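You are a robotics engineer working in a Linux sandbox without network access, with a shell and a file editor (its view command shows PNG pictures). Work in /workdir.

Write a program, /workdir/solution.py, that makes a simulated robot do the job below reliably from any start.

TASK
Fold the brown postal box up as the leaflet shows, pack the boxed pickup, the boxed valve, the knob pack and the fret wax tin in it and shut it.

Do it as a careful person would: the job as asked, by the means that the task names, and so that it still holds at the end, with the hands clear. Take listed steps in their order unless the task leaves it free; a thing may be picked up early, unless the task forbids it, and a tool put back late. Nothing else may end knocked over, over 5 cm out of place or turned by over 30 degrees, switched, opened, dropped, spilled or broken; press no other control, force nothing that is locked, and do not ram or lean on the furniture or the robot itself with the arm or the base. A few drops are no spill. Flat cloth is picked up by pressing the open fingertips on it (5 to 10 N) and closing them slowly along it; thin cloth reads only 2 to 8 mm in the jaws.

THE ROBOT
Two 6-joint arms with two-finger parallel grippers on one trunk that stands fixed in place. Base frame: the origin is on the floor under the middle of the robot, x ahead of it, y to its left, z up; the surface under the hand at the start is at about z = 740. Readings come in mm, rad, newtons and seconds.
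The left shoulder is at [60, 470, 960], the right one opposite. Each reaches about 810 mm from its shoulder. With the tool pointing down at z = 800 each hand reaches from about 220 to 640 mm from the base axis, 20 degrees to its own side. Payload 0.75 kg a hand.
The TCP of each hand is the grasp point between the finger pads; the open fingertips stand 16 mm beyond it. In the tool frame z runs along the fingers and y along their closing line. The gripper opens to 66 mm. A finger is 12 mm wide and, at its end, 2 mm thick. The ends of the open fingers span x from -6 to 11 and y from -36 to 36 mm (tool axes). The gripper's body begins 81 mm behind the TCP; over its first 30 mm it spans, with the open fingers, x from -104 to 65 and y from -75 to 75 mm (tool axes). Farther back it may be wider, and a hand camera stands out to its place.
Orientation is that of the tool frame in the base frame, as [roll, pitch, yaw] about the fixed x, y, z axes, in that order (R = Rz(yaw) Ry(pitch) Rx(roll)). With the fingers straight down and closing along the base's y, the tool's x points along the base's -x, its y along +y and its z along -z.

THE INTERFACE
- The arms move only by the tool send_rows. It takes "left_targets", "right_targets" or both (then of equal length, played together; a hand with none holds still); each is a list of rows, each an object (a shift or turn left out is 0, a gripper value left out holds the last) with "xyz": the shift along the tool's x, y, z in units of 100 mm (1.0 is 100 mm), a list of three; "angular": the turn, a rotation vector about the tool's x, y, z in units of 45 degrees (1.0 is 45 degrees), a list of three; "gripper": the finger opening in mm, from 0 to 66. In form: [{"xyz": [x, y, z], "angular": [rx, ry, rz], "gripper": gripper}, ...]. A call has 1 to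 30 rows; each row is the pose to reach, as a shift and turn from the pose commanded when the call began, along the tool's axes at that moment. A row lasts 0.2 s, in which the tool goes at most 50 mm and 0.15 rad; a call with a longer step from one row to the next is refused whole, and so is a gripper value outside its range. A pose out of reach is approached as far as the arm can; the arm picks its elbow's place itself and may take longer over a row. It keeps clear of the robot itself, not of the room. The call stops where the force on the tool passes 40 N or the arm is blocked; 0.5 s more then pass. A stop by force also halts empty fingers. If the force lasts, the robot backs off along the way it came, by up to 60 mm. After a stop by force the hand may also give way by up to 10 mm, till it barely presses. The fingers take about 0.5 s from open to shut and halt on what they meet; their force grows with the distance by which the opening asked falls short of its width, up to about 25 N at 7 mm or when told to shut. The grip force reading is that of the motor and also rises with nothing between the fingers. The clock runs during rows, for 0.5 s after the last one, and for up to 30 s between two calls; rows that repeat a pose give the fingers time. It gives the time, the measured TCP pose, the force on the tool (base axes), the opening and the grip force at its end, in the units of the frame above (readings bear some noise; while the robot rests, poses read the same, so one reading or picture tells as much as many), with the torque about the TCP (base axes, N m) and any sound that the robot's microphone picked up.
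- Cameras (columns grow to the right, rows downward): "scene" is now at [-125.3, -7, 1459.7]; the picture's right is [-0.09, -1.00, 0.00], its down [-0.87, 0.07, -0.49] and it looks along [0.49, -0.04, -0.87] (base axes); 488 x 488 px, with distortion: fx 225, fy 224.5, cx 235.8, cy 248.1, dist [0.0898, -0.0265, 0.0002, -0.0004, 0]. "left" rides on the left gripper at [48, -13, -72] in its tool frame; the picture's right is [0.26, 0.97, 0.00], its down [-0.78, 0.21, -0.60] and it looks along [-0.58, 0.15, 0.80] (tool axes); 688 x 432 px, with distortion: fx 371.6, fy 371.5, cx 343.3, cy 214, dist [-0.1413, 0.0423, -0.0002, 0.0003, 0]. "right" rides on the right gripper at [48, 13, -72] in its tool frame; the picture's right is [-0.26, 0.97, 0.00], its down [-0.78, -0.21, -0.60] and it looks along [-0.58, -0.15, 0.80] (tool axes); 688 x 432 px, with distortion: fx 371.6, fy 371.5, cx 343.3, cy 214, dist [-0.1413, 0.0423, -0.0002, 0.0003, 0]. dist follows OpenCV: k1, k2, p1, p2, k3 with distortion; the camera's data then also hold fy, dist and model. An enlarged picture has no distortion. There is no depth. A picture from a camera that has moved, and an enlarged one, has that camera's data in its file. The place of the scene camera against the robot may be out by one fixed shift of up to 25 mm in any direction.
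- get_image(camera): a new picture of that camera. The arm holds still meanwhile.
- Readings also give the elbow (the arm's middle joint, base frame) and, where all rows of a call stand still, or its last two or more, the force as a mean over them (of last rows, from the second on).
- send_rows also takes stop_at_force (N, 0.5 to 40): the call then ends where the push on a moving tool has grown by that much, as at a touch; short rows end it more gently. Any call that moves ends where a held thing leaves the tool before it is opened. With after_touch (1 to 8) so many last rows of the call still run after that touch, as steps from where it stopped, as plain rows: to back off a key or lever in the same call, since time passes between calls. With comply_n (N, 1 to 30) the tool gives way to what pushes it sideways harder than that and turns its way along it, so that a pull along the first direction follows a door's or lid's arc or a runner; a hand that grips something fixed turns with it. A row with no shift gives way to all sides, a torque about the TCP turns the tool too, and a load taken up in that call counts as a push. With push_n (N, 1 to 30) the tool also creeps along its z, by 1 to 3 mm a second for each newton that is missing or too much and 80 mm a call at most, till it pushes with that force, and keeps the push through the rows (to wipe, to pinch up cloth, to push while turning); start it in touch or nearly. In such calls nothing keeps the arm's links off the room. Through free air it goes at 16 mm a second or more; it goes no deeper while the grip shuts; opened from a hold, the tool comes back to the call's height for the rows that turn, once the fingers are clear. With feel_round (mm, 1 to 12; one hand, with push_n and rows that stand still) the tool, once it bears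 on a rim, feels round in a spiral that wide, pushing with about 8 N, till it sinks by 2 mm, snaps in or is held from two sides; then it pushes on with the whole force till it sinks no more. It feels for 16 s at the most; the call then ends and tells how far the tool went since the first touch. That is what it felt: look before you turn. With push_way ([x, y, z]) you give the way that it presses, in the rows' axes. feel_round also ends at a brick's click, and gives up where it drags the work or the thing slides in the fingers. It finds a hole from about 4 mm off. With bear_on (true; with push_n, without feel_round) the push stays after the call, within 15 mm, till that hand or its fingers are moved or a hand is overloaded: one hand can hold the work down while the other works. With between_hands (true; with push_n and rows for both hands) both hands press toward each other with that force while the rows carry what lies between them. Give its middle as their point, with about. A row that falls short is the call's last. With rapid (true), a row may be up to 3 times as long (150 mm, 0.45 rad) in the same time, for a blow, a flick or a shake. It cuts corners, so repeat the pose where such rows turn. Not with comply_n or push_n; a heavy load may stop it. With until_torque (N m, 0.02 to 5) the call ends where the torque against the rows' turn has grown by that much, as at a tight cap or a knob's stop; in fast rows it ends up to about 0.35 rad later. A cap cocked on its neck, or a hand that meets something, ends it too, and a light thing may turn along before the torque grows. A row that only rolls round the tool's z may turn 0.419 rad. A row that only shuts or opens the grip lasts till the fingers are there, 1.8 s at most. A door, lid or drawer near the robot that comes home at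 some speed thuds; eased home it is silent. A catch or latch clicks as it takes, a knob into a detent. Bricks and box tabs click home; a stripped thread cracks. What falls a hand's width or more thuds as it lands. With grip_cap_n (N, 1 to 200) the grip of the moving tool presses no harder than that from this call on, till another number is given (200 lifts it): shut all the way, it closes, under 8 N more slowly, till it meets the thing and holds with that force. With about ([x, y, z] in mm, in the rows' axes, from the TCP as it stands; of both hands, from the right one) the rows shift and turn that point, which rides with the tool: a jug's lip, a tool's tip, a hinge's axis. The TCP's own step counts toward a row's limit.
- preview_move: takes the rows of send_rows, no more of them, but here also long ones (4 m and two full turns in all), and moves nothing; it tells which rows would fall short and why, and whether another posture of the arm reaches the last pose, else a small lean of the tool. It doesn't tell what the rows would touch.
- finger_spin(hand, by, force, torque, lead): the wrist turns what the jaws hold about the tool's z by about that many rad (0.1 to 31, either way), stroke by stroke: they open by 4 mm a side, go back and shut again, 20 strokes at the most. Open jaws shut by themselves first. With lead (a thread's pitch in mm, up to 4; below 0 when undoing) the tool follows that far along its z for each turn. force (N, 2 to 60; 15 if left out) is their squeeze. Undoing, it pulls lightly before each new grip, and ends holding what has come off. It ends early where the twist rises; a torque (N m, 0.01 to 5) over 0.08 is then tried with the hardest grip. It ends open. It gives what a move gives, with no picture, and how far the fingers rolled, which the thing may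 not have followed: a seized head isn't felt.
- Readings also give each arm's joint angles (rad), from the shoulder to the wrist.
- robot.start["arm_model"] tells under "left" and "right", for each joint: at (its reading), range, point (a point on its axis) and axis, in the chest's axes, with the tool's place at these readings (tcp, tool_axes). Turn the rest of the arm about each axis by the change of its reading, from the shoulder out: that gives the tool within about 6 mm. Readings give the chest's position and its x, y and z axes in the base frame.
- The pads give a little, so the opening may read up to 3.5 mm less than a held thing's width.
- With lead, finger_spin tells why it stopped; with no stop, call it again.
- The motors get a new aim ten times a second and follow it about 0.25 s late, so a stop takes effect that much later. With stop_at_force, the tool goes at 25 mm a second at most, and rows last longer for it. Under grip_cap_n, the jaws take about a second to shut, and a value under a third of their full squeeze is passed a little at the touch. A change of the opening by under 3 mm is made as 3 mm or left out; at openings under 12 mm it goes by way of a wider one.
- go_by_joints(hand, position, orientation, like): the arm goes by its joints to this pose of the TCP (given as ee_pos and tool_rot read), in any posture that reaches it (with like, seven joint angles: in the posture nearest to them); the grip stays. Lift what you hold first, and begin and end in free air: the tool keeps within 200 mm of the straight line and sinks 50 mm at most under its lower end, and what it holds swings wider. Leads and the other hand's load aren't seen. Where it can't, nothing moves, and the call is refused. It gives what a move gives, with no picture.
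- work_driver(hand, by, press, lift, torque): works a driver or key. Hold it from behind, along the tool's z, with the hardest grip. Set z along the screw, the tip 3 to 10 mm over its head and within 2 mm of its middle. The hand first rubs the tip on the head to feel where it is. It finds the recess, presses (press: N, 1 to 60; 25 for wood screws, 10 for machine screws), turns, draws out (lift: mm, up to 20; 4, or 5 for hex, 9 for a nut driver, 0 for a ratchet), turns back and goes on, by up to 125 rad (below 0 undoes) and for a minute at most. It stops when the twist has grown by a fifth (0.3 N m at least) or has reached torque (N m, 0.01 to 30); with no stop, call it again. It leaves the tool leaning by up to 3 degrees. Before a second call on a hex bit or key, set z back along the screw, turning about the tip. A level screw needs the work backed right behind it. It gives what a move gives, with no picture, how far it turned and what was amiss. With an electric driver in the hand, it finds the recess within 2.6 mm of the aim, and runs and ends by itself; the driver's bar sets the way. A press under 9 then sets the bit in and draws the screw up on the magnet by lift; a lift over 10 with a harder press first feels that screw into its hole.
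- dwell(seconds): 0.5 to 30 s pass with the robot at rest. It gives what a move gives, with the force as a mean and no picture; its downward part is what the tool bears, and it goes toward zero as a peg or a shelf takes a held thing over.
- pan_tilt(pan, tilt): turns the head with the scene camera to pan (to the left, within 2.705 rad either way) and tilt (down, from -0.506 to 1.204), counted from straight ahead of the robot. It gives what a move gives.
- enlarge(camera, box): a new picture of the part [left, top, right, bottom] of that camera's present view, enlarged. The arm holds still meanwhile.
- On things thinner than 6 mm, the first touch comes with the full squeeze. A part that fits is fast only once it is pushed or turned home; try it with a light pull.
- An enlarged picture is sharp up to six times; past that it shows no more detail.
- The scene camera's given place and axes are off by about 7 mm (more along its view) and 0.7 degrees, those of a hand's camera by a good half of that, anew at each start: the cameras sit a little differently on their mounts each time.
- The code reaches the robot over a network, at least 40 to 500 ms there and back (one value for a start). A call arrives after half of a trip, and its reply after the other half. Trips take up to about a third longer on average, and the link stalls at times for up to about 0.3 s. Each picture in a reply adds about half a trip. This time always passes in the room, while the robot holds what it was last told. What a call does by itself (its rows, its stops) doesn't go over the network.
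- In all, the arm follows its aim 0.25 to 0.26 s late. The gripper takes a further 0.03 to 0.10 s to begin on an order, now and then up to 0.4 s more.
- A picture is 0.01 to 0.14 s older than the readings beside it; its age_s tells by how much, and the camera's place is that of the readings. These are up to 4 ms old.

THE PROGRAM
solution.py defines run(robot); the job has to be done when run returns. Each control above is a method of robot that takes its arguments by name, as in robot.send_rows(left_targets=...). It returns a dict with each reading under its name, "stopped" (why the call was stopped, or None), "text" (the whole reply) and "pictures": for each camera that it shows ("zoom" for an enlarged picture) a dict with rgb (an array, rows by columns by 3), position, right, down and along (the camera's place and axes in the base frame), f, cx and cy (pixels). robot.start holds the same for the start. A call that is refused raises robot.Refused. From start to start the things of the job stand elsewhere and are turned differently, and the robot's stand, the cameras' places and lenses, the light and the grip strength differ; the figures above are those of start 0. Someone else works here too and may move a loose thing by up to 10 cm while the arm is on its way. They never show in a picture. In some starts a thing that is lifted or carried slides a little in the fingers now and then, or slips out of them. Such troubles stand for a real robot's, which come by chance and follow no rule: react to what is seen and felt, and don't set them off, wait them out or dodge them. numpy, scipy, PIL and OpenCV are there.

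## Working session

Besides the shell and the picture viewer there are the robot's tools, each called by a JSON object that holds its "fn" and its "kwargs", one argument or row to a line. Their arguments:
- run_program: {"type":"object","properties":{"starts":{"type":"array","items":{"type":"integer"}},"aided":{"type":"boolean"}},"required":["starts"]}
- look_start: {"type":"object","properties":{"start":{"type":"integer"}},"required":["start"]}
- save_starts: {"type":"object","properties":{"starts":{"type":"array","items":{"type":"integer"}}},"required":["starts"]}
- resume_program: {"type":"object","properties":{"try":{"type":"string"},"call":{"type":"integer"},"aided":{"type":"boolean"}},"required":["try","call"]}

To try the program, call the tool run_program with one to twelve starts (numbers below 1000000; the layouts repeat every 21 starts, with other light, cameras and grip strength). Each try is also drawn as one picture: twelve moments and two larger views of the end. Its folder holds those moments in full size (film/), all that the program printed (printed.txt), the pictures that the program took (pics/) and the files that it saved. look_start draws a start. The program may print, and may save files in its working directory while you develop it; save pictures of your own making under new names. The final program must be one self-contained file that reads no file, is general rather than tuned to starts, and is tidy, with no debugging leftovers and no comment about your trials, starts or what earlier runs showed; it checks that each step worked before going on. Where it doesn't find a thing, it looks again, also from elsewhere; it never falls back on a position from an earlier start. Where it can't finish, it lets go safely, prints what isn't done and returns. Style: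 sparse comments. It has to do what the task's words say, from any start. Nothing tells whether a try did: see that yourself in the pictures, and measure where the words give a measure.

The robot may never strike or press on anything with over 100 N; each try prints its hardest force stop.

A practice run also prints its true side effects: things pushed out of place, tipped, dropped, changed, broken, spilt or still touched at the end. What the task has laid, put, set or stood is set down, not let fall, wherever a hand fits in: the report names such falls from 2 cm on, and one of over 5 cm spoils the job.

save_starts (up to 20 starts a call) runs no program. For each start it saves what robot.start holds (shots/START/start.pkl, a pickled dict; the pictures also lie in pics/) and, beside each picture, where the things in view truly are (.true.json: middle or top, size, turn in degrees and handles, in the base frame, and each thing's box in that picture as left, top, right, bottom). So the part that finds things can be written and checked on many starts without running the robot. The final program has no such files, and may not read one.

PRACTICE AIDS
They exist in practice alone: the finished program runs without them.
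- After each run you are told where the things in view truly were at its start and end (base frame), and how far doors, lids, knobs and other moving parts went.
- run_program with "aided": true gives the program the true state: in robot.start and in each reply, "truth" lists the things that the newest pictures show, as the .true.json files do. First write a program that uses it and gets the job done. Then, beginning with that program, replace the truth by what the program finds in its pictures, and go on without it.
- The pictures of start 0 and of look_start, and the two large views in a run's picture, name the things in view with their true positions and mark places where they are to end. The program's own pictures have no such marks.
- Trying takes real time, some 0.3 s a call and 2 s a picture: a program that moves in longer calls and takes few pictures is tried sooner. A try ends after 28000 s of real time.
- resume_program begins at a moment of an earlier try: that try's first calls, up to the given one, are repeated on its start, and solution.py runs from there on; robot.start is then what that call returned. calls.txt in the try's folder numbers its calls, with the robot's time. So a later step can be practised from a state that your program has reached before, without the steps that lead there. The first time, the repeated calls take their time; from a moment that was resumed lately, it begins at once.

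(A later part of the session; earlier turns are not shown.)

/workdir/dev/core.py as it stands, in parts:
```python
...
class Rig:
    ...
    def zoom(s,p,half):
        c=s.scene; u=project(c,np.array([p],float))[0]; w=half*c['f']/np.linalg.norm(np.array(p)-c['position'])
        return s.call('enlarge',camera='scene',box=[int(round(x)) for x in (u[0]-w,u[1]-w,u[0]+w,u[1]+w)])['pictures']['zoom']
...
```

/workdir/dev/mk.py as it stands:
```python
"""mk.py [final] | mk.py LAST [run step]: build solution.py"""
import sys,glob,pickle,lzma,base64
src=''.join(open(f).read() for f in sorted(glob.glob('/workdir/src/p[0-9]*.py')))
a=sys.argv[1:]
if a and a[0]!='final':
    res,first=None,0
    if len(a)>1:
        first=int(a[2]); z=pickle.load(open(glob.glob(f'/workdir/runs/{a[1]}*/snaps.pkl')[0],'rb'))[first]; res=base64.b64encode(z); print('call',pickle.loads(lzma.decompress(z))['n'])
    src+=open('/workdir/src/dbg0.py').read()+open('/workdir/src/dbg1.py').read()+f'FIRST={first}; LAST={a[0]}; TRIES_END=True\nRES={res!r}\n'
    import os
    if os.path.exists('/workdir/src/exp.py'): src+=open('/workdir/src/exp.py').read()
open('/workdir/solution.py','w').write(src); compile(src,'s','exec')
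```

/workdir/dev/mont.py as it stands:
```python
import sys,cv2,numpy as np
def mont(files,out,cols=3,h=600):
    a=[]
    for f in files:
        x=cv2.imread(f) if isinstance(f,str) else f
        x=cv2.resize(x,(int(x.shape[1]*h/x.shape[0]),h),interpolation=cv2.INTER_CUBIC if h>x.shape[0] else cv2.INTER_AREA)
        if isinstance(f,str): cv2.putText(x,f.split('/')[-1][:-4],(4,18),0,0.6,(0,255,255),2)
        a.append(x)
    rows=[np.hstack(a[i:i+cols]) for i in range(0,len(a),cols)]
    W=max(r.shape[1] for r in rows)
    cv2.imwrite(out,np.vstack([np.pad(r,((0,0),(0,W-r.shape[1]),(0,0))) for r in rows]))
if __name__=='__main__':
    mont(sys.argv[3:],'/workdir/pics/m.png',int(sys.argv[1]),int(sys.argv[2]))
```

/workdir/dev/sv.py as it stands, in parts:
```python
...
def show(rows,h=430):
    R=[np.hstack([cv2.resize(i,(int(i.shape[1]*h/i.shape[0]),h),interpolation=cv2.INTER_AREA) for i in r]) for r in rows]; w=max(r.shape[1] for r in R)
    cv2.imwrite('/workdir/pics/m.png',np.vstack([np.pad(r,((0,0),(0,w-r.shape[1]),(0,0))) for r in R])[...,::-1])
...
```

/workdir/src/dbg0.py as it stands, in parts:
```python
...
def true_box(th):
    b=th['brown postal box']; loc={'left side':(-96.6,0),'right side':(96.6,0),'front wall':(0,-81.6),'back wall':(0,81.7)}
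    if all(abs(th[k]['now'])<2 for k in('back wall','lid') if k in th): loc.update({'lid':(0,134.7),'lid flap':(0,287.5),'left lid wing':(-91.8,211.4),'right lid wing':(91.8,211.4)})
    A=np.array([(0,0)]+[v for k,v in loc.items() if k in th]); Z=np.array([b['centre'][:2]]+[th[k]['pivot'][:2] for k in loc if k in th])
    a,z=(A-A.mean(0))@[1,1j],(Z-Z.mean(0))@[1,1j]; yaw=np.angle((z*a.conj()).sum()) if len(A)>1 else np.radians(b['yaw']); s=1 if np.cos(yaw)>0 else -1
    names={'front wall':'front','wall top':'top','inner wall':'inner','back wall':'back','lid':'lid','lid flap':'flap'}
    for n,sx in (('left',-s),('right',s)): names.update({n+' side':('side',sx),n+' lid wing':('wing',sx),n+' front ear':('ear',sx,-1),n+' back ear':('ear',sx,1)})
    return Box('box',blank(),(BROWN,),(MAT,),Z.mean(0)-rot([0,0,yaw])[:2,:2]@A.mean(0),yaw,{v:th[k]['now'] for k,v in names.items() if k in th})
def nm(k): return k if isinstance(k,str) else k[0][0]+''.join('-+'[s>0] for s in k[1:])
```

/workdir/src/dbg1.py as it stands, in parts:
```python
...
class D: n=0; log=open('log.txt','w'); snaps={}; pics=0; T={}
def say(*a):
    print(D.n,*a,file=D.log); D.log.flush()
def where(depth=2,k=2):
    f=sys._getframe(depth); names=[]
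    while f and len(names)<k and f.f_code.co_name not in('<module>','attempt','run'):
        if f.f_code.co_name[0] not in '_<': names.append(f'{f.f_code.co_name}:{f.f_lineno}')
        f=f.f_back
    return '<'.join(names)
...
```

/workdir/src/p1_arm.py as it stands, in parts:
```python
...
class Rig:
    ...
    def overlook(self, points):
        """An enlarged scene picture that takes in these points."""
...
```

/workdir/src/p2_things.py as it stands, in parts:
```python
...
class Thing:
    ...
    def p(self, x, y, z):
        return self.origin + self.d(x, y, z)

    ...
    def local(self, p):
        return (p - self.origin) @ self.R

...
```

```bash
cd /workdir/dev; awk '/STEP 16/{f=1} f' ../runs/052_start61/log.txt | cut -c1-165 | grep -v "FIND clear\|swing\|park" | head -70
```

```text
423 ==== STEP 16 pack the knob pack t=990 cpu=6
424 SEE square_up:856<logged:1596 [409.4 -30.3] 1.4 err[-6.9  1.1] 0.2 back=0(2) lid=0 
426 SEE clear_way:1087<square_up:859 [409.4 -30.3] 1.3 err[-6.9  1.1] 0.2 back=0(2) lid=0 
427   m transit:286<drag:881 r [ -0. -78. 100.] e[-1.2 -0.3 -2.8] g44.1/44 F[-6. -5.  1.]
428 SEE drag:882<square_up:860 [409.4 -30.3] 1.4 err[-7.   0.9] 0.2 back=0(2) lid=0 
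429   m drag:883<square_up:860 r [  0. -78.  36.] e[-1.8  0.9 -2.8] g44.1/44 F[0. 1. 3.]
430   m drag:884<square_up:860 r [  0. -78.  36.] e[-2.  -0.6 -4.9] g9.8/0 F[-1. -1.  5.]
431   m drag:893<square_up:860 r [ 55. -23.  36.] e[-1.6 -1.9 -5. ] g9.4/0 F[-9. -9.  0.]
432 SEE drag:895<square_up:860 [443.1  24.3] 17.2 err[-5.7  2.6] -0.3 back=0(2) lid=0 
433   m drag:898<square_up:860 r [ -2. -79.  36.] e[-1.1 -1.  -4.4] g43.7/44 F[-0. -1.  3.]
434   m drag:899<square_up:860 r [ -2. -79.  44.] e[-0.2 -0.2 -4.1] g43.7/44 F[-0. -0. -5.]
435   m drag:900<square_up:860 r [ -2. -79. 100.] e[-0.6 -0.3 -2.9] g43.7/44 F[-0. -1. -4.]
439 SEE square_up:856<logged:1596 [441.8  22.8] 17.6 err[-6.8  0.8] 0.1 back=0(5) lid=0 
444 FIND find_anywhere:948<pack:1114 knob pack [585.  309.2] 149 true [592. 307. 751.] 150
445 SEE pack:1120<logged:1596 [441.8  22.8] 17.6 err[-7.1  0.7] -0.2 back=0(5) lid=0 
446 SEE square_up:856<pack:1125 [441.8  22.8] 17.6 err[-7.1  0.7] -0.2 back=0(5) lid=0 
448 SEE clear_way:1087<square_up:859 [441.8  22.8] 17.6 err[-7.1  0.7] -0.2 back=0(5) lid=0 
449   m transit:286<drag:881 r [ -0. -78. 100.] e[-2.9 -0.2 -3.5] g43.7/44 F[-12.  -5.  -1.]
450 SEE drag:882<square_up:860 [441.8  22.9] 17.6 err[-7.   0.9] 0.2 back=0(5) lid=0 
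451   m drag:883<square_up:860 r [ -0. -78.  36.] e[-2.5  1.1 -3.5] g43.7/44 F[2. 0. 2.]
452   m drag:884<square_up:860 r [ -0. -78.  36.] e[-2.5  1.  -4.9] g9.8/0 F[-2. -0.  7.]
453   m drag:893<square_up:860 r [ -78. -115.   36.] e[-1.6 -1.2 -4.4] g9.4/0 F[10.  4. -5.]
454 SEE drag:895<square_up:860 [403.3 -30.6] 0.7 err[-5.1  3.1] -0.2 back=0(4) lid=0 
455   m drag:898<square_up:860 r [ -2. -80.  36.] e[ 0.  -1.3 -1.4] g44.5/44 F[ 7.  7. -4.]
456   m drag:899<square_up:860 r [ -2. -80.  44.] e[-0.4  0.1 -0.8] g44.5/44 F[ 1.  0. -4.]
457   m drag:900<square_up:860 r [ -2. -80. 100.] e[-0.   0.2 -2. ] g44.5/44 F[-0.  0. -5.]
461 SEE square_up:856<pack:1125 [401.8 -33.2] 0.7 err[-6.9  0.8] 0.4 back=0(5) lid=0 
466 FIND find_anywhere:948<pack:1114 knob pack [584.7 309.4] 149 true [592. 307. 751.] 150
467 SEE pack:1120<logged:1596 [401.7 -33. ] 0.8 err[-7.  1.] 0.5 back=0(5) lid=0 
470 FIND aim_at:982<carry:1002 knob pack [582.9 308.2] 149 true [592. 307. 751.] 150
471   m carry:1007<pack:1129 l [173. 347.  46.] e[ 0.   1.5 -2.9] g61.6/62 F[-6.  3.  2.]
472   m carry:1008<pack:1129 l [186. 339.   9.] e[-1.3 -0.4 -1.5] g61.6/62 F[-7.  2.  2.]
473   m carry:1010<pack:1129 l [186. 339.   9.] e[ 0.4 -1.8 -1.4] g40.6/0 F[-3.  2.  3.]
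475   m carry:1015<pack:1129 l [186. 339.  17.] e[-0.7 -2.5 -0.8] g40.6/0 F[ 3. -2. -5.]
476   m bring:1039<carry:1017 l [186. 339. 100.] e[-1.2 -1.3 -4.5] g40.6/0 F[-1. -1. -5.]
477   m transit:286<bring:1040 l [-45.  35. 100.] e[ 0.4  1.  -2.9] g40.6/0 F[-6.  8.  0.]
478 SEE carry:1018<pack:1129 [401.7 -33. ] 0.8 err[-6.9  1. ] 0.3 back=0(5) lid=0 
479   m lower:1046<carry:1020 l [-45.  35. 100.] e[ 0.4  0.3 -2.2] g40.6/0 F[-1.  2.  2.]
480   m lower:1047<carry:1020 l [-45.  35.  11.] e[-2.2  0.2 -1. ] g40.6/0 F[-3.  4.  6.]
481   m let_go:1052<carry:1030 l [-45.  35.  11.] e[-2.1  0.5 -4.1] g46.4/47 F[-1.  3.  4.]
482   m let_go:1053<carry:1030 l [-45.  44.  84.] e[ 0.5  0.9 -2.8] g46.4/47 F[-1.  0. -4.]
485 FIND find_anywhere:948<pack:1114 knob pack [362.8   1.4] 91 true [361.   0. 754.] 91
486 SEE pack:1120<logged:1596 [400.4 -32.6] 0.9 err[-6.9  1.1] 0.5 back=0(5) lid=0 
486 ==== STEP 17 pack the fret wax tin t=1088 cpu=13
487 FIND find_anywhere:948<pack:1114 fret wax tin [505.2 416.1] 0 true [512. 415. 750.] 84
488 SEE pack:1120<logged:1596 [400.4 -32.7] 0.9 err[-6.9  1. ] 0.5 back=0(5) lid=0 
491 FIND aim_at:982<carry:1002 fret wax tin [504.4 415.3] 0 true [512. 415. 750.] 84
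492   m carry:1007<pack:1129 l [126. 446.  46.] e[-0.4  0.1 -1.9] g65.5/66 F[-10.   2.   2.]
493   m carry:1008<pack:1129 l [111. 446.   9.] e[-1.5 -0.9 -2. ] g65.5/66 F[2. 0. 2.]
494   m carry:1010<pack:1129 l [111. 446.   9.] e[-1.9 -0.8 -2.8] g46.4/0 F[ 8. -1.  8.]
496   m carry:1015<pack:1129 l [111. 446.  17.] e[-2.7 -1.2 -2.6] g46.4/0 F[ 5. -1. -5.]
497   m bring:1039<carry:1017 l [111. 446. 100.] e[ 1.  -1.1 -1.9] g46.4/0 F[-0.  0. -5.]
499   m transit:286<bring:1040 l [-44. -28. 100.] e[ 0.6 -2.2 -1.2] g46.4/0 F[-1.  2.  1.]
500 SEE carry:1018<pack:1129 [400.3 -32.6] 0.8 err[-7.1  1.2] 0.3 back=0(5) lid=0 
501   m lower:1046<carry:1020 l [-44. -28. 100.] e[-1.   0.6 -5.7] g46.4/0 F[-2.  2. -0.]
502   m lower:1047<carry:1020 l [-44. -28.  11.] e[-3.9 -0.4 -1.3] g46.8/0 F[-5.  7.  6.]
503   m let_go:1052<carry:1030 l [-44. -28.  11.] e[-1.9  0.2 -4.5] g52.6/53 F[-3.  3.  2.]
504   m let_go:1053<carry:1030 l [-44. -19.  84.] e[ 0.9 -0.2 -4.2] g52.6/53 F[-0. -0. -3.]
508 FIND find_anywhere:948<pack:1114 fret wax tin [359.2 -60.3] 0 true [360. -62. 753.] 173
509 SEE pack:1120<logged:1596 [397.5 -32.7] 1.0 err[-6.8  1. ] 0.6 back=0(5) lid=0 
509 ==== STEP 18 shut the lid t=1130 cpu=16
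512 SEE square_up:856<pin:832 [397.6 -32.7] 0.9 err[-6.8  1. ] 0.5 back=0(5) lid=0 
513   m reach:752<pin:835 r [-55. -90. 100.] e[-0.7 -0.4  0.1] g0.0/0 F[1. 0. 4.]
514   m reach:753<pin:835 r [-55. -90.  74.] e[-0.6  0.8  0.1] g0.0/0 F[-5. -2.  3.]
515 SEE pin:836<shut:1430 [397.6 -32.7] 0.9 err[-6.7  1.3] 0.3 back=0 lid=0 
516   m pin:837<shut:1430 r [-55. -78.  64.] e[ 0.2 -0.2  0.3] g0.0/0 F[-5. -4.  3.]
517   m pin:838<shut:1430 r [-55. -78.  56.] e[-0.   1.1 -0. ] g0.0/0 F[-3. -3. 19.]
518 SEE pin:839<shut:1430 [397.6 -32.3] 0.8 err[-6.6  1.8] 0.2 back=0 lid=0 
519   m reach:752<shut:1445 l [ -0. 301. 100.] e[ 0.9 -2.2  0.1] g39.8/40 F[ 6. -3. -3.]
520   m reach:753<shut:1445 l [ -0. 301.  70.] e[-1.  -0.9 -0.9] g39.8/40 F[ 1. -1.  3.]
```

```bash
cd /workdir/dev; awk '$1>=520' ../runs/052_start61/log.txt | cut -c1-200 | head -40; awk '/STEP 18/{f=1} f' ../runs/051_start61/log.txt | cut -c1-200 | sed -n 18,36p; ls ../runs/052_start61/film
```

```text
520   m reach:753<shut:1445 l [ -0. 301.  70.] e[-1.  -0.9 -0.9] g39.8/40 F[ 1. -1.  3.]
521   m shut:1446<logged:1596 l [ -0. 295.  37.] e[-3.1  1.2 -2.3] g39.8/40 F[-4.  3.  3.]
522   m shut:1447<logged:1596 l [ -0. 295.  37.] e[-3.1 -3.7 -2.3] g2.0/0 F[-2. -3.  1.]
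523   m shut:1449<logged:1596 l [ -0. 198. 183.] e[-0.8 -0.5 -3.8] g2.0/0 F[-7.  8. -2.]
524   m shut:1451<logged:1596 l [  0. 268. 145.] e[ 0.2 -1.1 -1.6] g30.0/30 F[ 0.  0. -4.]
525   m reach:752<shut:1453 l [  8. 330. 136.] e[ 0.3 -0.4 -0.3] g65.9/66 F[ 1. -1.  3.]
526   m reach:753<shut:1453 l [  8. 330.   6.] e[ 2.7 -0.1  1.8] g65.9/66 F[-5.  1.  2.]
527   m shut:1454<logged:1596 l [  8. 270.   6.] e[ 1.   0.9 -0.5] g65.9/66 F[-5.  2.  4.]
529   m shut:1456<logged:1596 l [  8. -34. 131.] e[ 1.7  1.7 -3.5] g65.9/66 F[-7. 10.  2.]
530   m shut:1458<logged:1596 r [ -45. -105.   78.] e[-1.8  1.2 -2.8] g0.0/0 F[ 4.  3. -8.]
531   m shut:1461<logged:1596 r [-45. -92.  88.] e[ 1.8 -5.2 -5.4] g0.0/0 F[-2. -8. -9.] l [  8. -46. 110.] e[5.2 4.3 1.7] g65.9/66 F[-8. 17.  7.]
532   m shut:1461<logged:1596 r [-45. -78.  86.] e[  4.4 -12.  -10. ] g0.0/0 F[ -6. -17.  -1.] l [  8. -47. 107.] e[11.2  7.4  0.6] g65.9/66 F[-7. 19.  6.]
533   m shut:1461<logged:1596 r [-45. -66.  83.] e[  5.3 -12.9 -12.7] g0.0/0 F[ -7. -16.  -4.] l [  8. -48. 105.] e[13.9  8.1  4.2] g65.9/66 F[-6. 19.  8.]
534   m shut:1461<logged:1596 r [-45. -66.  74.] e[  7.4 -13.8 -12.4] g0.0/0 F[ -5. -19.  -3.] l [  8. -51.  94.] e[15.4  9.6  9.9] g65.9/66 F[-9. 25. 13.]
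535   m shut:1461<logged:1596 r [-45. -68.  65.] e[ 10.3 -14.   -6.6] g0.0/0 F[ -3. -16.   3.] l [  8. -54.  82.] e[18.8  8.6 19.9] g65.9/66 F[-8. 28. 19.]
536   m shut:1462<logged:1596 r [ -45. -130.   80.] e[-6.5  2.  -6.1] g0.0/0 F[  6.   7. -12.]
537   m shut:1463<logged:1596 l [  8. -57.  66.] e[  1.2 -11.1  32.8] g64.0/66 F[-8. 11. 18.]
538   m shut:1466<logged:1596 l [  8. -57.  53.] e[  2.3 -14.1  44. ] g63.2/66 F[ 0. -0. 30.]
539   m shut:1466<logged:1596 l [  8. -57.  53.] e[  3.2 -13.7  43.6] g62.0/66 F[-3.  4. 30.]
541   m shut:1468<logged:1596 l [  8. -43. 114.] e[ 0.3  1.8 -4.2] g65.9/66 F[ 7. -9. -2.]
542   m swing:756<aside:765 l [  8. -43. 120.] e[ 0.6  2.4 -4.5] g65.9/66 F[-1. -0. -4.]
544   m swing:756<aside:765 r [ -45. -130.  120.] e[-0.2 -0.2 -0.9] g0.0/0 F[-1.  1. -7.]
547 FAILED the box is not seen well | shut:1471 lid_gap:1475 see_box:810
548 FAILED the box is not seen well | shut:1428 lid_gap:1475 see_box:810
549 FAILED the box is not seen well | shut:1428 lid_gap:1475 see_box:810
550 FAILED the box is not seen well | shut:1428 lid_gap:1475 see_box:810
550 END t=1240
551 truth back=37
484   m reach:741<shut:1428 l [  8. 330.   6.] e[0.9 1.1 0.1] g65.5/66 F[-5.  1.  3.]
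485   m shut:1429<logged:1575 l [  8. 270.   6.] e[1.7 1.  0.3] g65.5/66 F[-5.  3.  4.]
487   m shut:1431<logged:1575 l [  8. -34. 131.] e[ 1.5 -0.2 -2.9] g65.9/66 F[-3.  4.  2.]
488   m shut:1433<logged:1575 r [ -45. -105.   78.] e[ 1.1 -0.4 -0.1] g0.0/0 F[ 5.  2. -5.]
489   m shut:1436<logged:1575 r [-45. -92.  88.] e[1.  0.6 0.8] g0.0/0 F[-0. -1. -5.] l [  8. -46. 110.] e[ 0.9  1.1 -3.9] g65.5/66 F[-7. 11.  0.]
490   m shut:1436<logged:1575 r [-45. -78.  86.] e[ 1.9 -0.5  0. ] g0.0/0 F[-5. -4.  2.] l [  8. -47. 107.] e[ 2.6 -1.  -1.6] g65.5/66 F[0. 2. 2.]
491   m shut:1436<logged:1575 r [-45. -66.  83.] e[ 2.2 -1.5  1.1] g0.0/0 F[-5. -6.  4.] l [  8. -48. 105.] e[ 1.7 -0.8 -0.5] g65.5/66 F[-2.  4.  3.]
492   m shut:1436<logged:1575 r [-45. -66.  74.] e[1.8 0.4 0.9] g0.0/0 F[-4. -4.  3.] l [  8. -51.  94.] e[ 1.1  1.4 -3.2] g65.5/66 F[-6. 10.  2.]
493   m shut:1436<logged:1575 r [-45. -68.  65.] e[2.9 0.1 1.8] g0.0/0 F[-0.  1.  4.] l [  8. -54.  82.] e[ 1.   0.7 -2.5] g65.5/66 F[-6. 10.  3.]
494   m shut:1437<logged:1575 r [ -45. -130.   80.] e[ 1.  -0.   0.7] g0.0/0 F[ 5.  2. -5.]
495   m shut:1438<logged:1575 l [  8. -57.  66.] e[ 1.1  0.5 -2.7] g65.5/66 F[-7. 10.  2.]
496   m shut:1441<logged:1575 l [  8. -57.  53.] e[-0.6  0.8 -4.4] g65.1/66 F[ 3. -1.  8.]
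497   m shut:1441<logged:1575 l [  8. -57.  53.] e[-0.4  0.7 -3.9] g64.4/66 F[ 1. -1. 11.]
499   m shut:1443<logged:1575 l [  8. -43. 114.] e[ 0.7  1.2 -5.2] g65.5/66 F[  8. -11.  -3.]
500   m swing:744<aside:753 l [  8. -43. 120.] e[ 0.9  1.6 -4.2] g65.5/66 F[-1. -1. -4.]
502   m swing:744<aside:753 r [ -45. -130.  120.] e[ 2.3 -0.5 -0.4] g0.0/0 F[-1. -0. -4.]
505 SEE lid_gap:1450<shut:1446 [404.5 -26.6] 0.6 err[-7.5  0.8] -0.1 back=87 lid=90 
505 END t=1173
506 truth back=88
00_0s.png
01_41s.png
02_80s.png
03_129s.png
04_183s.png
05_259s.png
06_419s.png
07_597s.png
08_787s.png
09_925s.png
10_1088s.png
11_1242s.png
```

View /workdir/runs/052_start61/film.png

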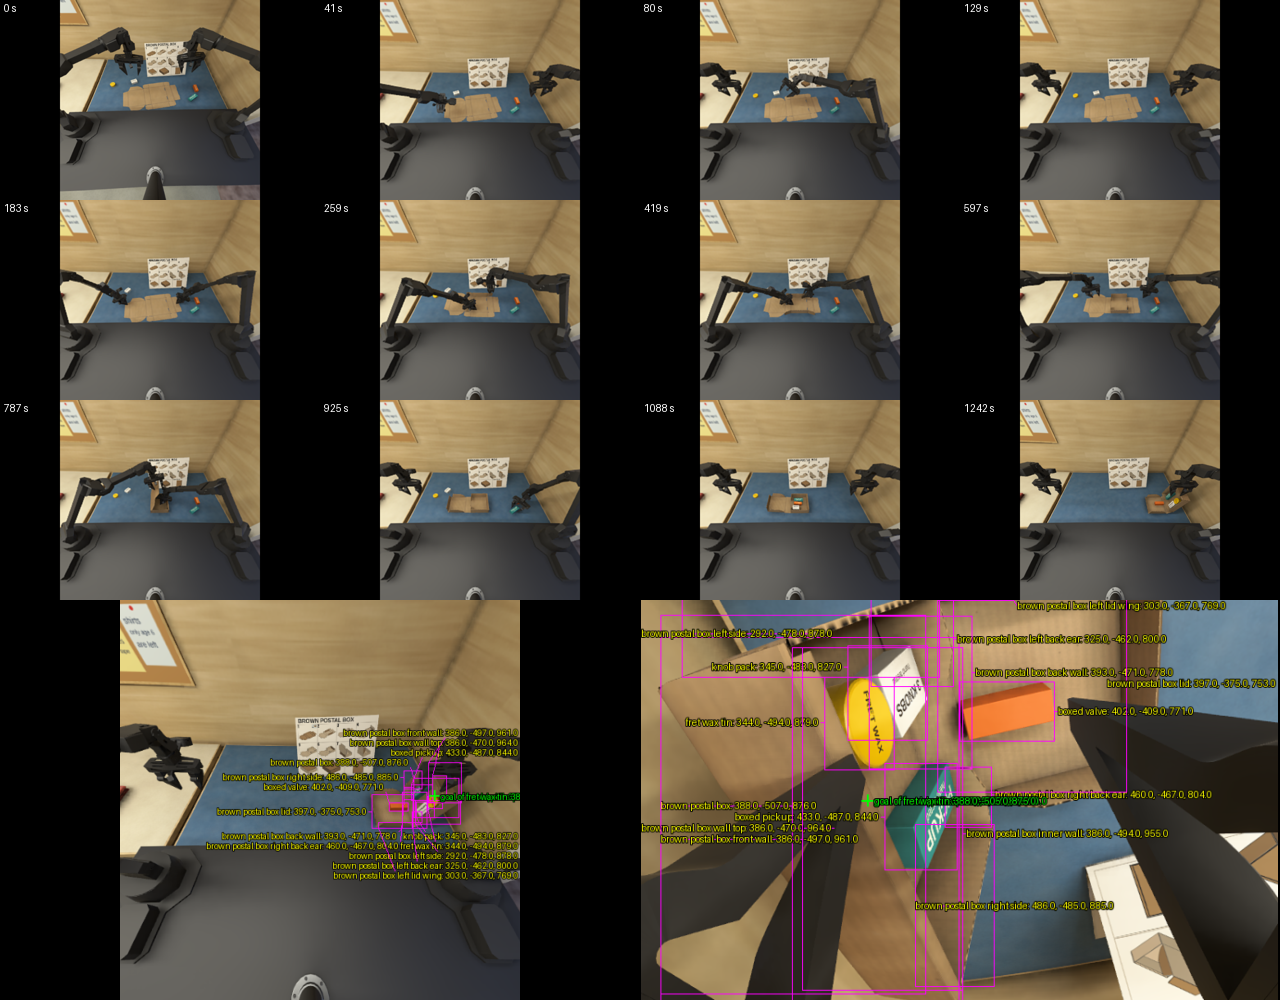

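```bash
cd /workdir/dev; cat > ../src/exp.py <<'E'
_mv2=Rig.move
def _m2(s,ways,**k):
    _mv2(s,ways,**k)
    if where(2,1).startswith('shut') and s.box.angles['back']>10:
        s.overlook(np.array([s.box.p(x,y,z) for x in(-110,110) for y in(-170,130) for z in(0,150)])); t=true_box(D.T)
        say('PROBE',s.box.local(np.array(D.T['brown postal box']['centre'])),D.T['brown postal box'].get('tilt'),D.T['brown postal box']['yaw'],' '.join(f'{nm(k)}={v:.0f}' for k,v in t.angles.items() if k in('back','lid','flap') or k[0]=='wing'))
Rig.move=_m2
TRIES=1
E
python3 mk.py 18 052_start61 18
```

```text
call 509
```

{"fn": "resume_program", "kwargs": {
  "try": "052_start61",
  "call": 509,
  "aided": true
}}

```text
start 61: the program ran to its end; ended at 1245 s after 53 calls; force stops 0; side effects: none; picture: runs/053_start61/film.png
truly, at the start (base frame, mm): brown postal box middle [390.0, -38.0, 741.0], turned 9.0 degrees; boxed pickup middle [339.0, -355.0, 752.0], turned -54.0 degrees; brown postal box inside top [390.0, -37.0, 743.0], turned 9.0 degrees; boxed valve middle [447.0, -406.0, 753.0], turned 4.0 degrees; knob pack middle [554.0, 209.0, 751.0], turned -66.0 degrees; fret wax tin middle [512.0, 415.0, 750.0], turned -96.0 degrees; brown postal box inner wall middle [415.0, -204.0, 741.0], turned to -0.0 degrees (shut 90.0, open 0.0); brown postal box wall top middle [411.0, -175.0, 741.0], turned to -0.0 degrees (shut 90.0, open 0.0); brown postal box front wall middle [406.0, -145.0, 741.0], turned to -0.0 degrees (shut 90.0, open 0.0); brown postal box lid middle [358.0, 170.0, 741.0], turned to 0.0 degrees (shut 90.0, open 0.0); brown postal box left front ear middle [285.0, -163.0, 741.0], turned to -0.0 degrees (shut 90.0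, open 0.0); brown postal box back wall middle [373.0, 69.0, 741.0], turned to -0.0 degrees (shut 90.0, open 0.0); brown postal box left lid wing middle [246.0, 157.0, 741.0], turned to 0.0 degrees (shut 90.0, open 0.0); brown postal box left back ear middle [252.0, 49.0, 741.0], turned to 0.0 degrees (shut 90.0, open 0.0); brown postal box lid flap middle [343.0, 268.0, 741.0], turned to 0.0 degrees (shut 90.0, open 0.0); brown postal box right lid wing middle [468.0, 191.0, 741.0], turned to 0.0 degrees (shut 90.0, open 0.0)
truly, at the end (base frame, mm): brown postal box middle [405.0, -30.0, 741.0], turned 0.0 degrees; knob pack middle [359.0, 4.0, 754.0], turned -90.0 degrees; brown postal box wall top middle [405.0, -109.0, 795.0], turned to 79.7 degrees (shut 90.0, open 0.0); brown postal box left front ear middle [338.0, -109.0, 768.0], turned to 89.6 degrees (shut 90.0, open 0.0); brown postal box front wall middle [405.0, -112.0, 768.0], turned to 89.6 degrees (shut 90.0, open 0.0); brown postal box inner wall middle [405.0, -105.0, 770.0], turned to 99.4 degrees (shut 90.0, open 0.0); brown postal box lid flap middle [405.0, -100.0, 766.0], turned to 85.5 degrees (shut 90.0, open 0.0); brown postal box left back ear middle [337.0, 48.0, 768.0], turned to 89.5 degrees (shut 90.0, open 0.0); brown postal box back wall middle [404.0, 52.0, 768.0], turned to 88.1 degrees (shut 90.0, open 0.0)
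truly, parts that move: brown postal box inner wall turns from 90 (shut) to 0 (open) degrees: -0 at the start, -0 to 99.5 on the way, 99.4 at the end; brown postal box wall top turns from 90 (shut) to 0 (open) degrees: -0 at the start, -0 to 81.1 on the way, 79.7 at the end; brown postal box front wall turns from 90 (shut) to 0 (open) degrees: -0 at the start, -0 to 90.3 on the way, 89.6 at the end; brown postal box lid turns from 90 (shut) to 0 (open) degrees: 0 at the start, 0 to 94.4 on the way, 94.4 at the end; brown postal box left front ear turns from 90 (shut) to 0 (open) degrees: -0 at the start, -0 to 89.6 on the way, 89.6 at the end; brown postal box back wall turns from 90 (shut) to 0 (open) degrees: -0 at the start, -0 to 90.5 on the way, 88.1 at the end; brown postal box left lid wing turns from 90 (shut) to 0 (open) degrees: 0 at the start, 0 to 88.1 on the way, 88.1 at the end; brown postal box left back ear turns from 90 (shut) to 0 (open) degrees: 0 at the start, 0 to 90 on the way, 89.5 at the end
ALL DONE
```

```bash
cd /workdir/dev; awk '$1>=524' ../runs/053_start61/log.txt | cut -c1-175 | sed 's/<logged:[0-9]*//' | grep -v "swing\|reach" | head -30; python3 - <<'E'
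import sys; sys.path.insert(0,'/workdir/dev')
from sv import *
import os
P=sorted(glob.glob('/workdir/runs/053_start61/pics/*zoom.png'),key=lambda f:int(os.path.basename(f).split('_')[0])); print(len(P),[os.path.basename(p)[:3] for p in P])
I=[np.clip(cv2.imread(p)[...,::-1]*1.4,0,255).astype(np.uint8) for p in P[5:11]]
show([I[:3],I[3:]],h=430)
E
```

```text
524   m shut:1451 l [ -0. 268. 145.] e[ 0.5 -0.1 -1.5] g30.0/30 F[-0.  0. -4.]
525 PROBE [7.3 0.2 1. ] 0 1.0 lid=3 flap=71 w-=86 w+=87
528   m shut:1454 l [  8. 270.   6.] e[ 0.7 -0.1 -0.6] g65.9/66 F[-5.  3.  3.]
529 PROBE [7.3 0.2 1. ] 0 1.0 back=5 lid=2 flap=71 w-=86 w+=87
531   m shut:1456 l [  8. -34. 131.] e[ 2.   1.8 -3.5] g65.9/66 F[-6. 10.  1.]
532 PROBE [7.3 0.2 1. ] 0 1.0 lid=58 flap=71 w-=87 w+=87
533   m shut:1458 r [ -45. -105.   78.] e[1.2 0.5 1.4] g0.0/0 F[ 4.  4. -6.]
534 PROBE [8.3 0.2 1. ] 0 1.0 back=90 lid=58 flap=71 w-=87 w+=87
535   m shut:1461 r [-45. -92.  88.] e[0.8 1.2 0.6] g0.0/0 F[ 0. -2. -5.] l [  8. -46. 110.] e[ 2.   2.2 -3.3] g65.9/66 F[-7. 11.  1.]
536 PROBE [7.3 0.2 1. ] 0 1.0 lid=68 flap=71 w-=87 w+=87
537   m shut:1461 r [-45. -78.  86.] e[0.7 0.1 0.7] g0.0/0 F[-4. -4.  3.] l [  8. -47. 107.] e[ 1.8  1.8 -2.8] g65.9/66 F[-7. 11.  1.]
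538 PROBE [7.3 0.2 1. ] 0 1.0 back=90 lid=69 flap=77 w-=87 w+=87
539   m shut:1461 r [-45. -66.  83.] e[ 1.6 -0.4 -0.5] g0.0/0 F[-4. -6.  4.] l [  8. -48. 105.] e[ 0.8 -0.1 -2.2] g65.9/66 F[-5.  6.  2.]
540 PROBE [8.3 0.2 1. ] 0 1.0 lid=71 flap=98 w-=87 w+=87
541   m shut:1461 r [-45. -66.  74.] e[ 0.3  0.6 -0.8] g0.0/0 F[-4. -4.  4.] l [  8. -51.  94.] e[ 2.   0.9 -3.3] g65.9/66 F[-6.  9.  2.]
542 PROBE [7.3 1.2 1. ] 0 1.0 lid=79 flap=98 w-=87 w+=87
543   m shut:1461 r [-45. -68.  65.] e[3.  0.8 1. ] g0.0/0 F[1. 1. 2.] l [  8. -54.  82.] e[ 1.1  0.9 -3.3] g65.9/66 F[-7. 10.  4.]
544 PROBE [7.3 1.2 1. ] 0 1.0 lid=84 flap=93 w-=88 w+=88
545   m shut:1462 r [ -45. -130.   80.] e[0.  0.3 0. ] g0.0/0 F[ 5.  2. -6.]
546 PROBE [7.3 1.2 1. ] 0 1.0 back=87 lid=84 flap=93 w-=88 w+=88
547   m shut:1463 l [  8. -57.  66.] e[ 0.7  1.1 -2.1] g65.5/66 F[-7. 11.  3.]
548 PROBE [7.3 1.2 1. ] 0 1.0 lid=90 flap=90 w-=88 w+=88
549   m shut:1466 l [  8. -57.  53.] e[-1.3  1.1 -3.6] g65.1/66 F[ 2. -2.  8.]
550 PROBE [7.3 1.2 1. ] 0 1.0 back=89 lid=94 flap=86 w-=88 w+=88
551   m shut:1466 l [  8. -57.  53.] e[-1.   1.1 -4.7] g64.4/66 F[ 6. -5. 12.]
552 PROBE [7.3 1.2 1. ] 0 1.0 back=89 lid=93 flap=87 w-=88 w+=88
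554   m shut:1468 l [  8. -43. 114.] e[-0.1  1.4 -4.4] g65.9/66 F[  8. -11.  -2.]
555 PROBE [7.4 2.2 1. ] 0 0.0 back=88 lid=94 flap=86 w-=88 w+=88
561 SEE lid_gap:1475<shut:1471 [397.3 -29.4] 0.4 err[-7.3  0.7] 0.0 back=88 lid=89 
561 END t=1244
20 ['567', '570', '573', '576', '583', '587', '591', '593', '595', '597', '599', '601', '603', '605', '607', '609', '611', '614', '621', '622']
```

View /workdir/pics/m.png

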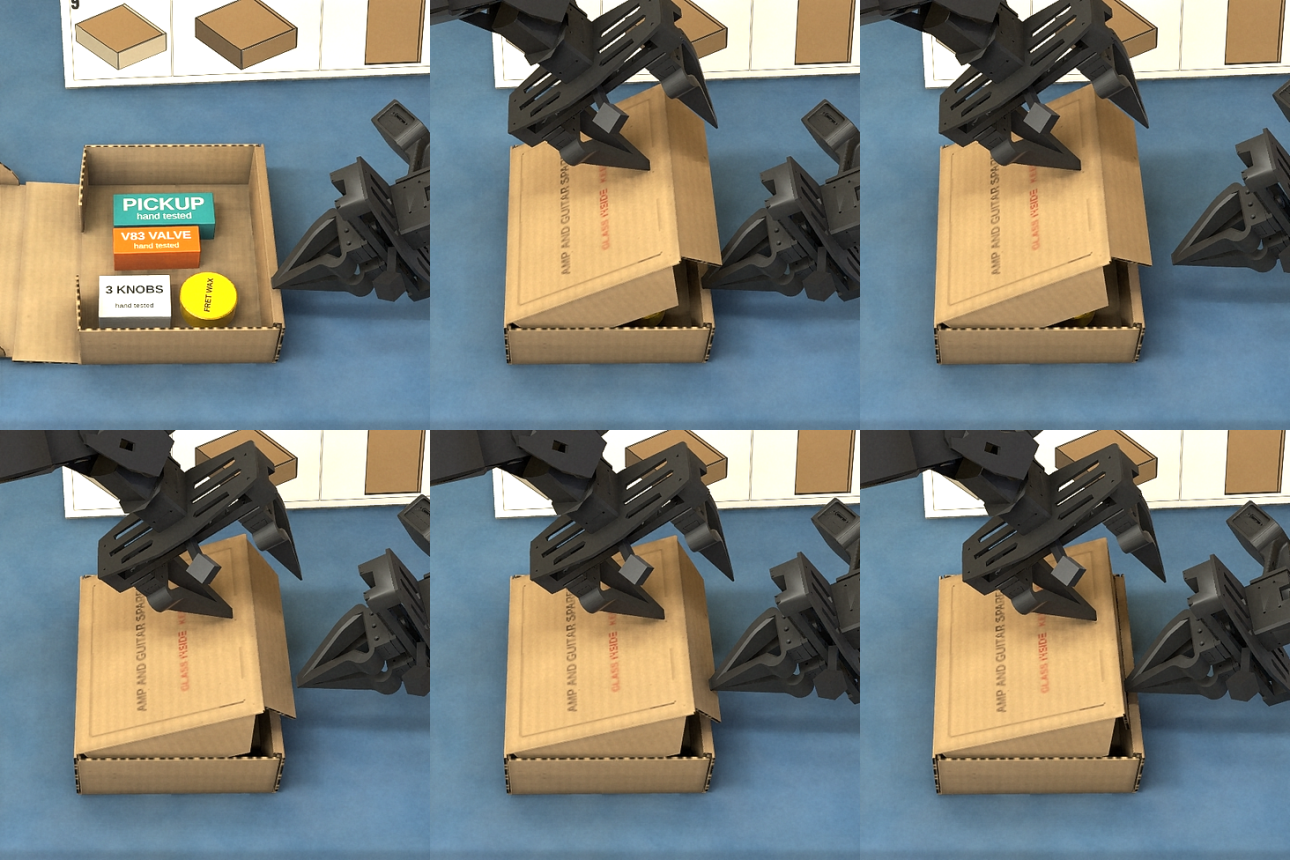

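```bash
cd /workdir/dev; cat > /workdir/dev/peek.py <<'E'
import cv2
def run(robot):
    r=robot.enlarge(camera='scene',box=[200,170,320,290]); cv2.imwrite('peek.png',r['pictures']['zoom']['rgb'][...,::-1])
    for h in('left','right'): cv2.imwrite(h+'.png',robot.get_image(camera=h)['pictures'][h]['rgb'][...,::-1])
    print([(t['name'][16:],t.get('now'),t.get('centre'),t.get('tilt')) for t in r['truth'] if t['name'][17:] in('','lid','lid flap','back wall')])
E
cp peek.py ../solution.py
```

```text
(no output)
```

{"fn": "resume_program", "kwargs": {
  "try": "052_start61",
  "call": 530,
  "aided": true
}}

```text
start 61: the program ran to its end; ended at 1181 s after 3 calls; force stops 0; side effects: spares box roll is still touched; spares box lid is still touched; picture: runs/054_start61/film.png
truly, at the start (base frame, mm): brown postal box middle [390.0, -38.0, 741.0], turned 9.0 degrees; boxed pickup middle [339.0, -355.0, 752.0], turned -54.0 degrees; brown postal box inside top [390.0, -37.0, 743.0], turned 9.0 degrees; boxed valve middle [447.0, -406.0, 753.0], turned 4.0 degrees; knob pack middle [554.0, 209.0, 751.0], turned -66.0 degrees; fret wax tin middle [512.0, 415.0, 750.0], turned -96.0 degrees; brown postal box inner wall middle [415.0, -204.0, 741.0], turned to -0.0 degrees (shut 90.0, open 0.0); brown postal box wall top middle [411.0, -175.0, 741.0], turned to -0.0 degrees (shut 90.0, open 0.0); brown postal box front wall middle [406.0, -145.0, 741.0], turned to -0.0 degrees (shut 90.0, open 0.0); brown postal box lid middle [358.0, 170.0, 741.0], turned to 0.0 degrees (shut 90.0, open 0.0); brown postal box left front ear middle [285.0, -163.0, 741.0], turned to -0.0 degrees (shut 90.0, open 0.0); brown postal box back wall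 middle [373.0, 69.0, 741.0], turned to -0.0 degrees (shut 90.0, open 0.0); brown postal box left lid wing middle [246.0, 157.0, 741.0], turned to 0.0 degrees (shut 90.0, open 0.0); brown postal box left back ear middle [252.0, 49.0, 741.0], turned to 0.0 degrees (shut 90.0, open 0.0); brown postal box lid flap middle [343.0, 268.0, 741.0], turned to 0.0 degrees (shut 90.0, open 0.0); brown postal box right lid wing middle [468.0, 191.0, 741.0], turned to 0.0 degrees (shut 90.0, open 0.0)
truly, at the end (base frame, mm): brown postal box middle [413.0, -69.0, 750.0], turned 1.0 degrees; boxed valve middle [424.0, -52.0, 763.0], turned -88.0 degrees; knob pack middle [367.0, -34.0, 759.0], turned -89.0 degrees; fret wax tin middle [369.0, -96.0, 765.0], turned -7.0 degrees; brown postal box left front ear middle [347.0, -145.0, 785.0], turned to 89.6 degrees (shut 90.0, open 0.0); brown postal box lid flap middle [414.0, -118.0, 883.0], turned to 70.7 degrees (shut 90.0, open 0.0); brown postal box wall top middle [414.0, -141.0, 812.0], turned to 80.3 degrees (shut 90.0, open 0.0); brown postal box front wall middle [415.0, -147.0, 785.0], turned to 89.5 degrees (shut 90.0, open 0.0); brown postal box inner wall middle [414.0, -140.0, 786.0], turned to 98.8 degrees (shut 90.0, open 0.0); brown postal box lid middle [413.0, -41.0, 844.0], turned to 55.0 degrees (shut 90.0, open 0.0); brown postal box left lid wing middle [320.0, -58.0, 831.0], turned to 86.7 degrees (shut 90.0, open 0.0); brown postal box left side middle [316.0, -68.0, 777.0], turned to 88.7 degrees (shut 90.0, open 0.0); brown postal box right lid wing middle [506.0, -55.0, 831.0], turned to 86.8 degrees (shut 90.0, open 0.0); brown postal box back wall middle [412.0, 15.0, 768.0], turned to 90.4 degrees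 (shut 90.0, open 0.0); brown postal box left back ear middle [344.0, 11.0, 769.0], turned to 90.0 degrees (shut 90.0, open 0.0); brown postal box right back ear middle [480.0, 13.0, 769.0], turned to 90.0 degrees (shut 90.0, open 0.0)
truly, parts that move: brown postal box inner wall turns from 90 (shut) to 0 (open) degrees: -0 at the start, -0 to 99.5 on the way, 98.8 at the end; brown postal box wall top turns from 90 (shut) to 0 (open) degrees: -0 at the start, -0 to 80.3 on the way, 80.3 at the end; brown postal box front wall turns from 90 (shut) to 0 (open) degrees: -0 at the start, -0 to 90.3 on the way, 89.5 at the end; brown postal box lid turns from 90 (shut) to 0 (open) degrees: 0 at the start, 0 to 57.5 on the way, 55 at the end; brown postal box left front ear turns from 90 (shut) to 0 (open) degrees: -0 at the start, -0 to 89.6 on the way, 89.6 at the end; brown postal box back wall turns from 90 (shut) to 0 (open) degrees: -0 at the start, -0 to 90.5 on the way, 90.4 at the end; brown postal box left lid wing turns from 90 (shut) to 0 (open) degrees: 0 at the start, 0 to 86.8 on the way, 86.7 at the end; brown postal box left back ear turns from 90 (shut) to 0 (open) degrees: 0 at the start, 0 to 90 on the way, 90 at the end
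[('', None, [413.0, -68.0, 750.0], 6), ('', None, [460.0, -58.0, 762.0], 6), ('', None, [424.0, -51.0, 763.0], 6), ('', None, [367.0, -33.0, 759.0], 6), ('', None, [369.0, -95.0, 765.0], 6), (' lid flap', 70.7, [414.0, -118.0, 882.0], None), (' lid', 55.1, [413.0, -40.0, 844.0], None), (' back wall', 90.5, [412.0, 16.0, 768.0], None)]
```

```bash
cd /workdir/runs/054_start61; python3 ../../dev/mont.py 3 400 peek.png left.png right.png
```

```text
(no output)
```

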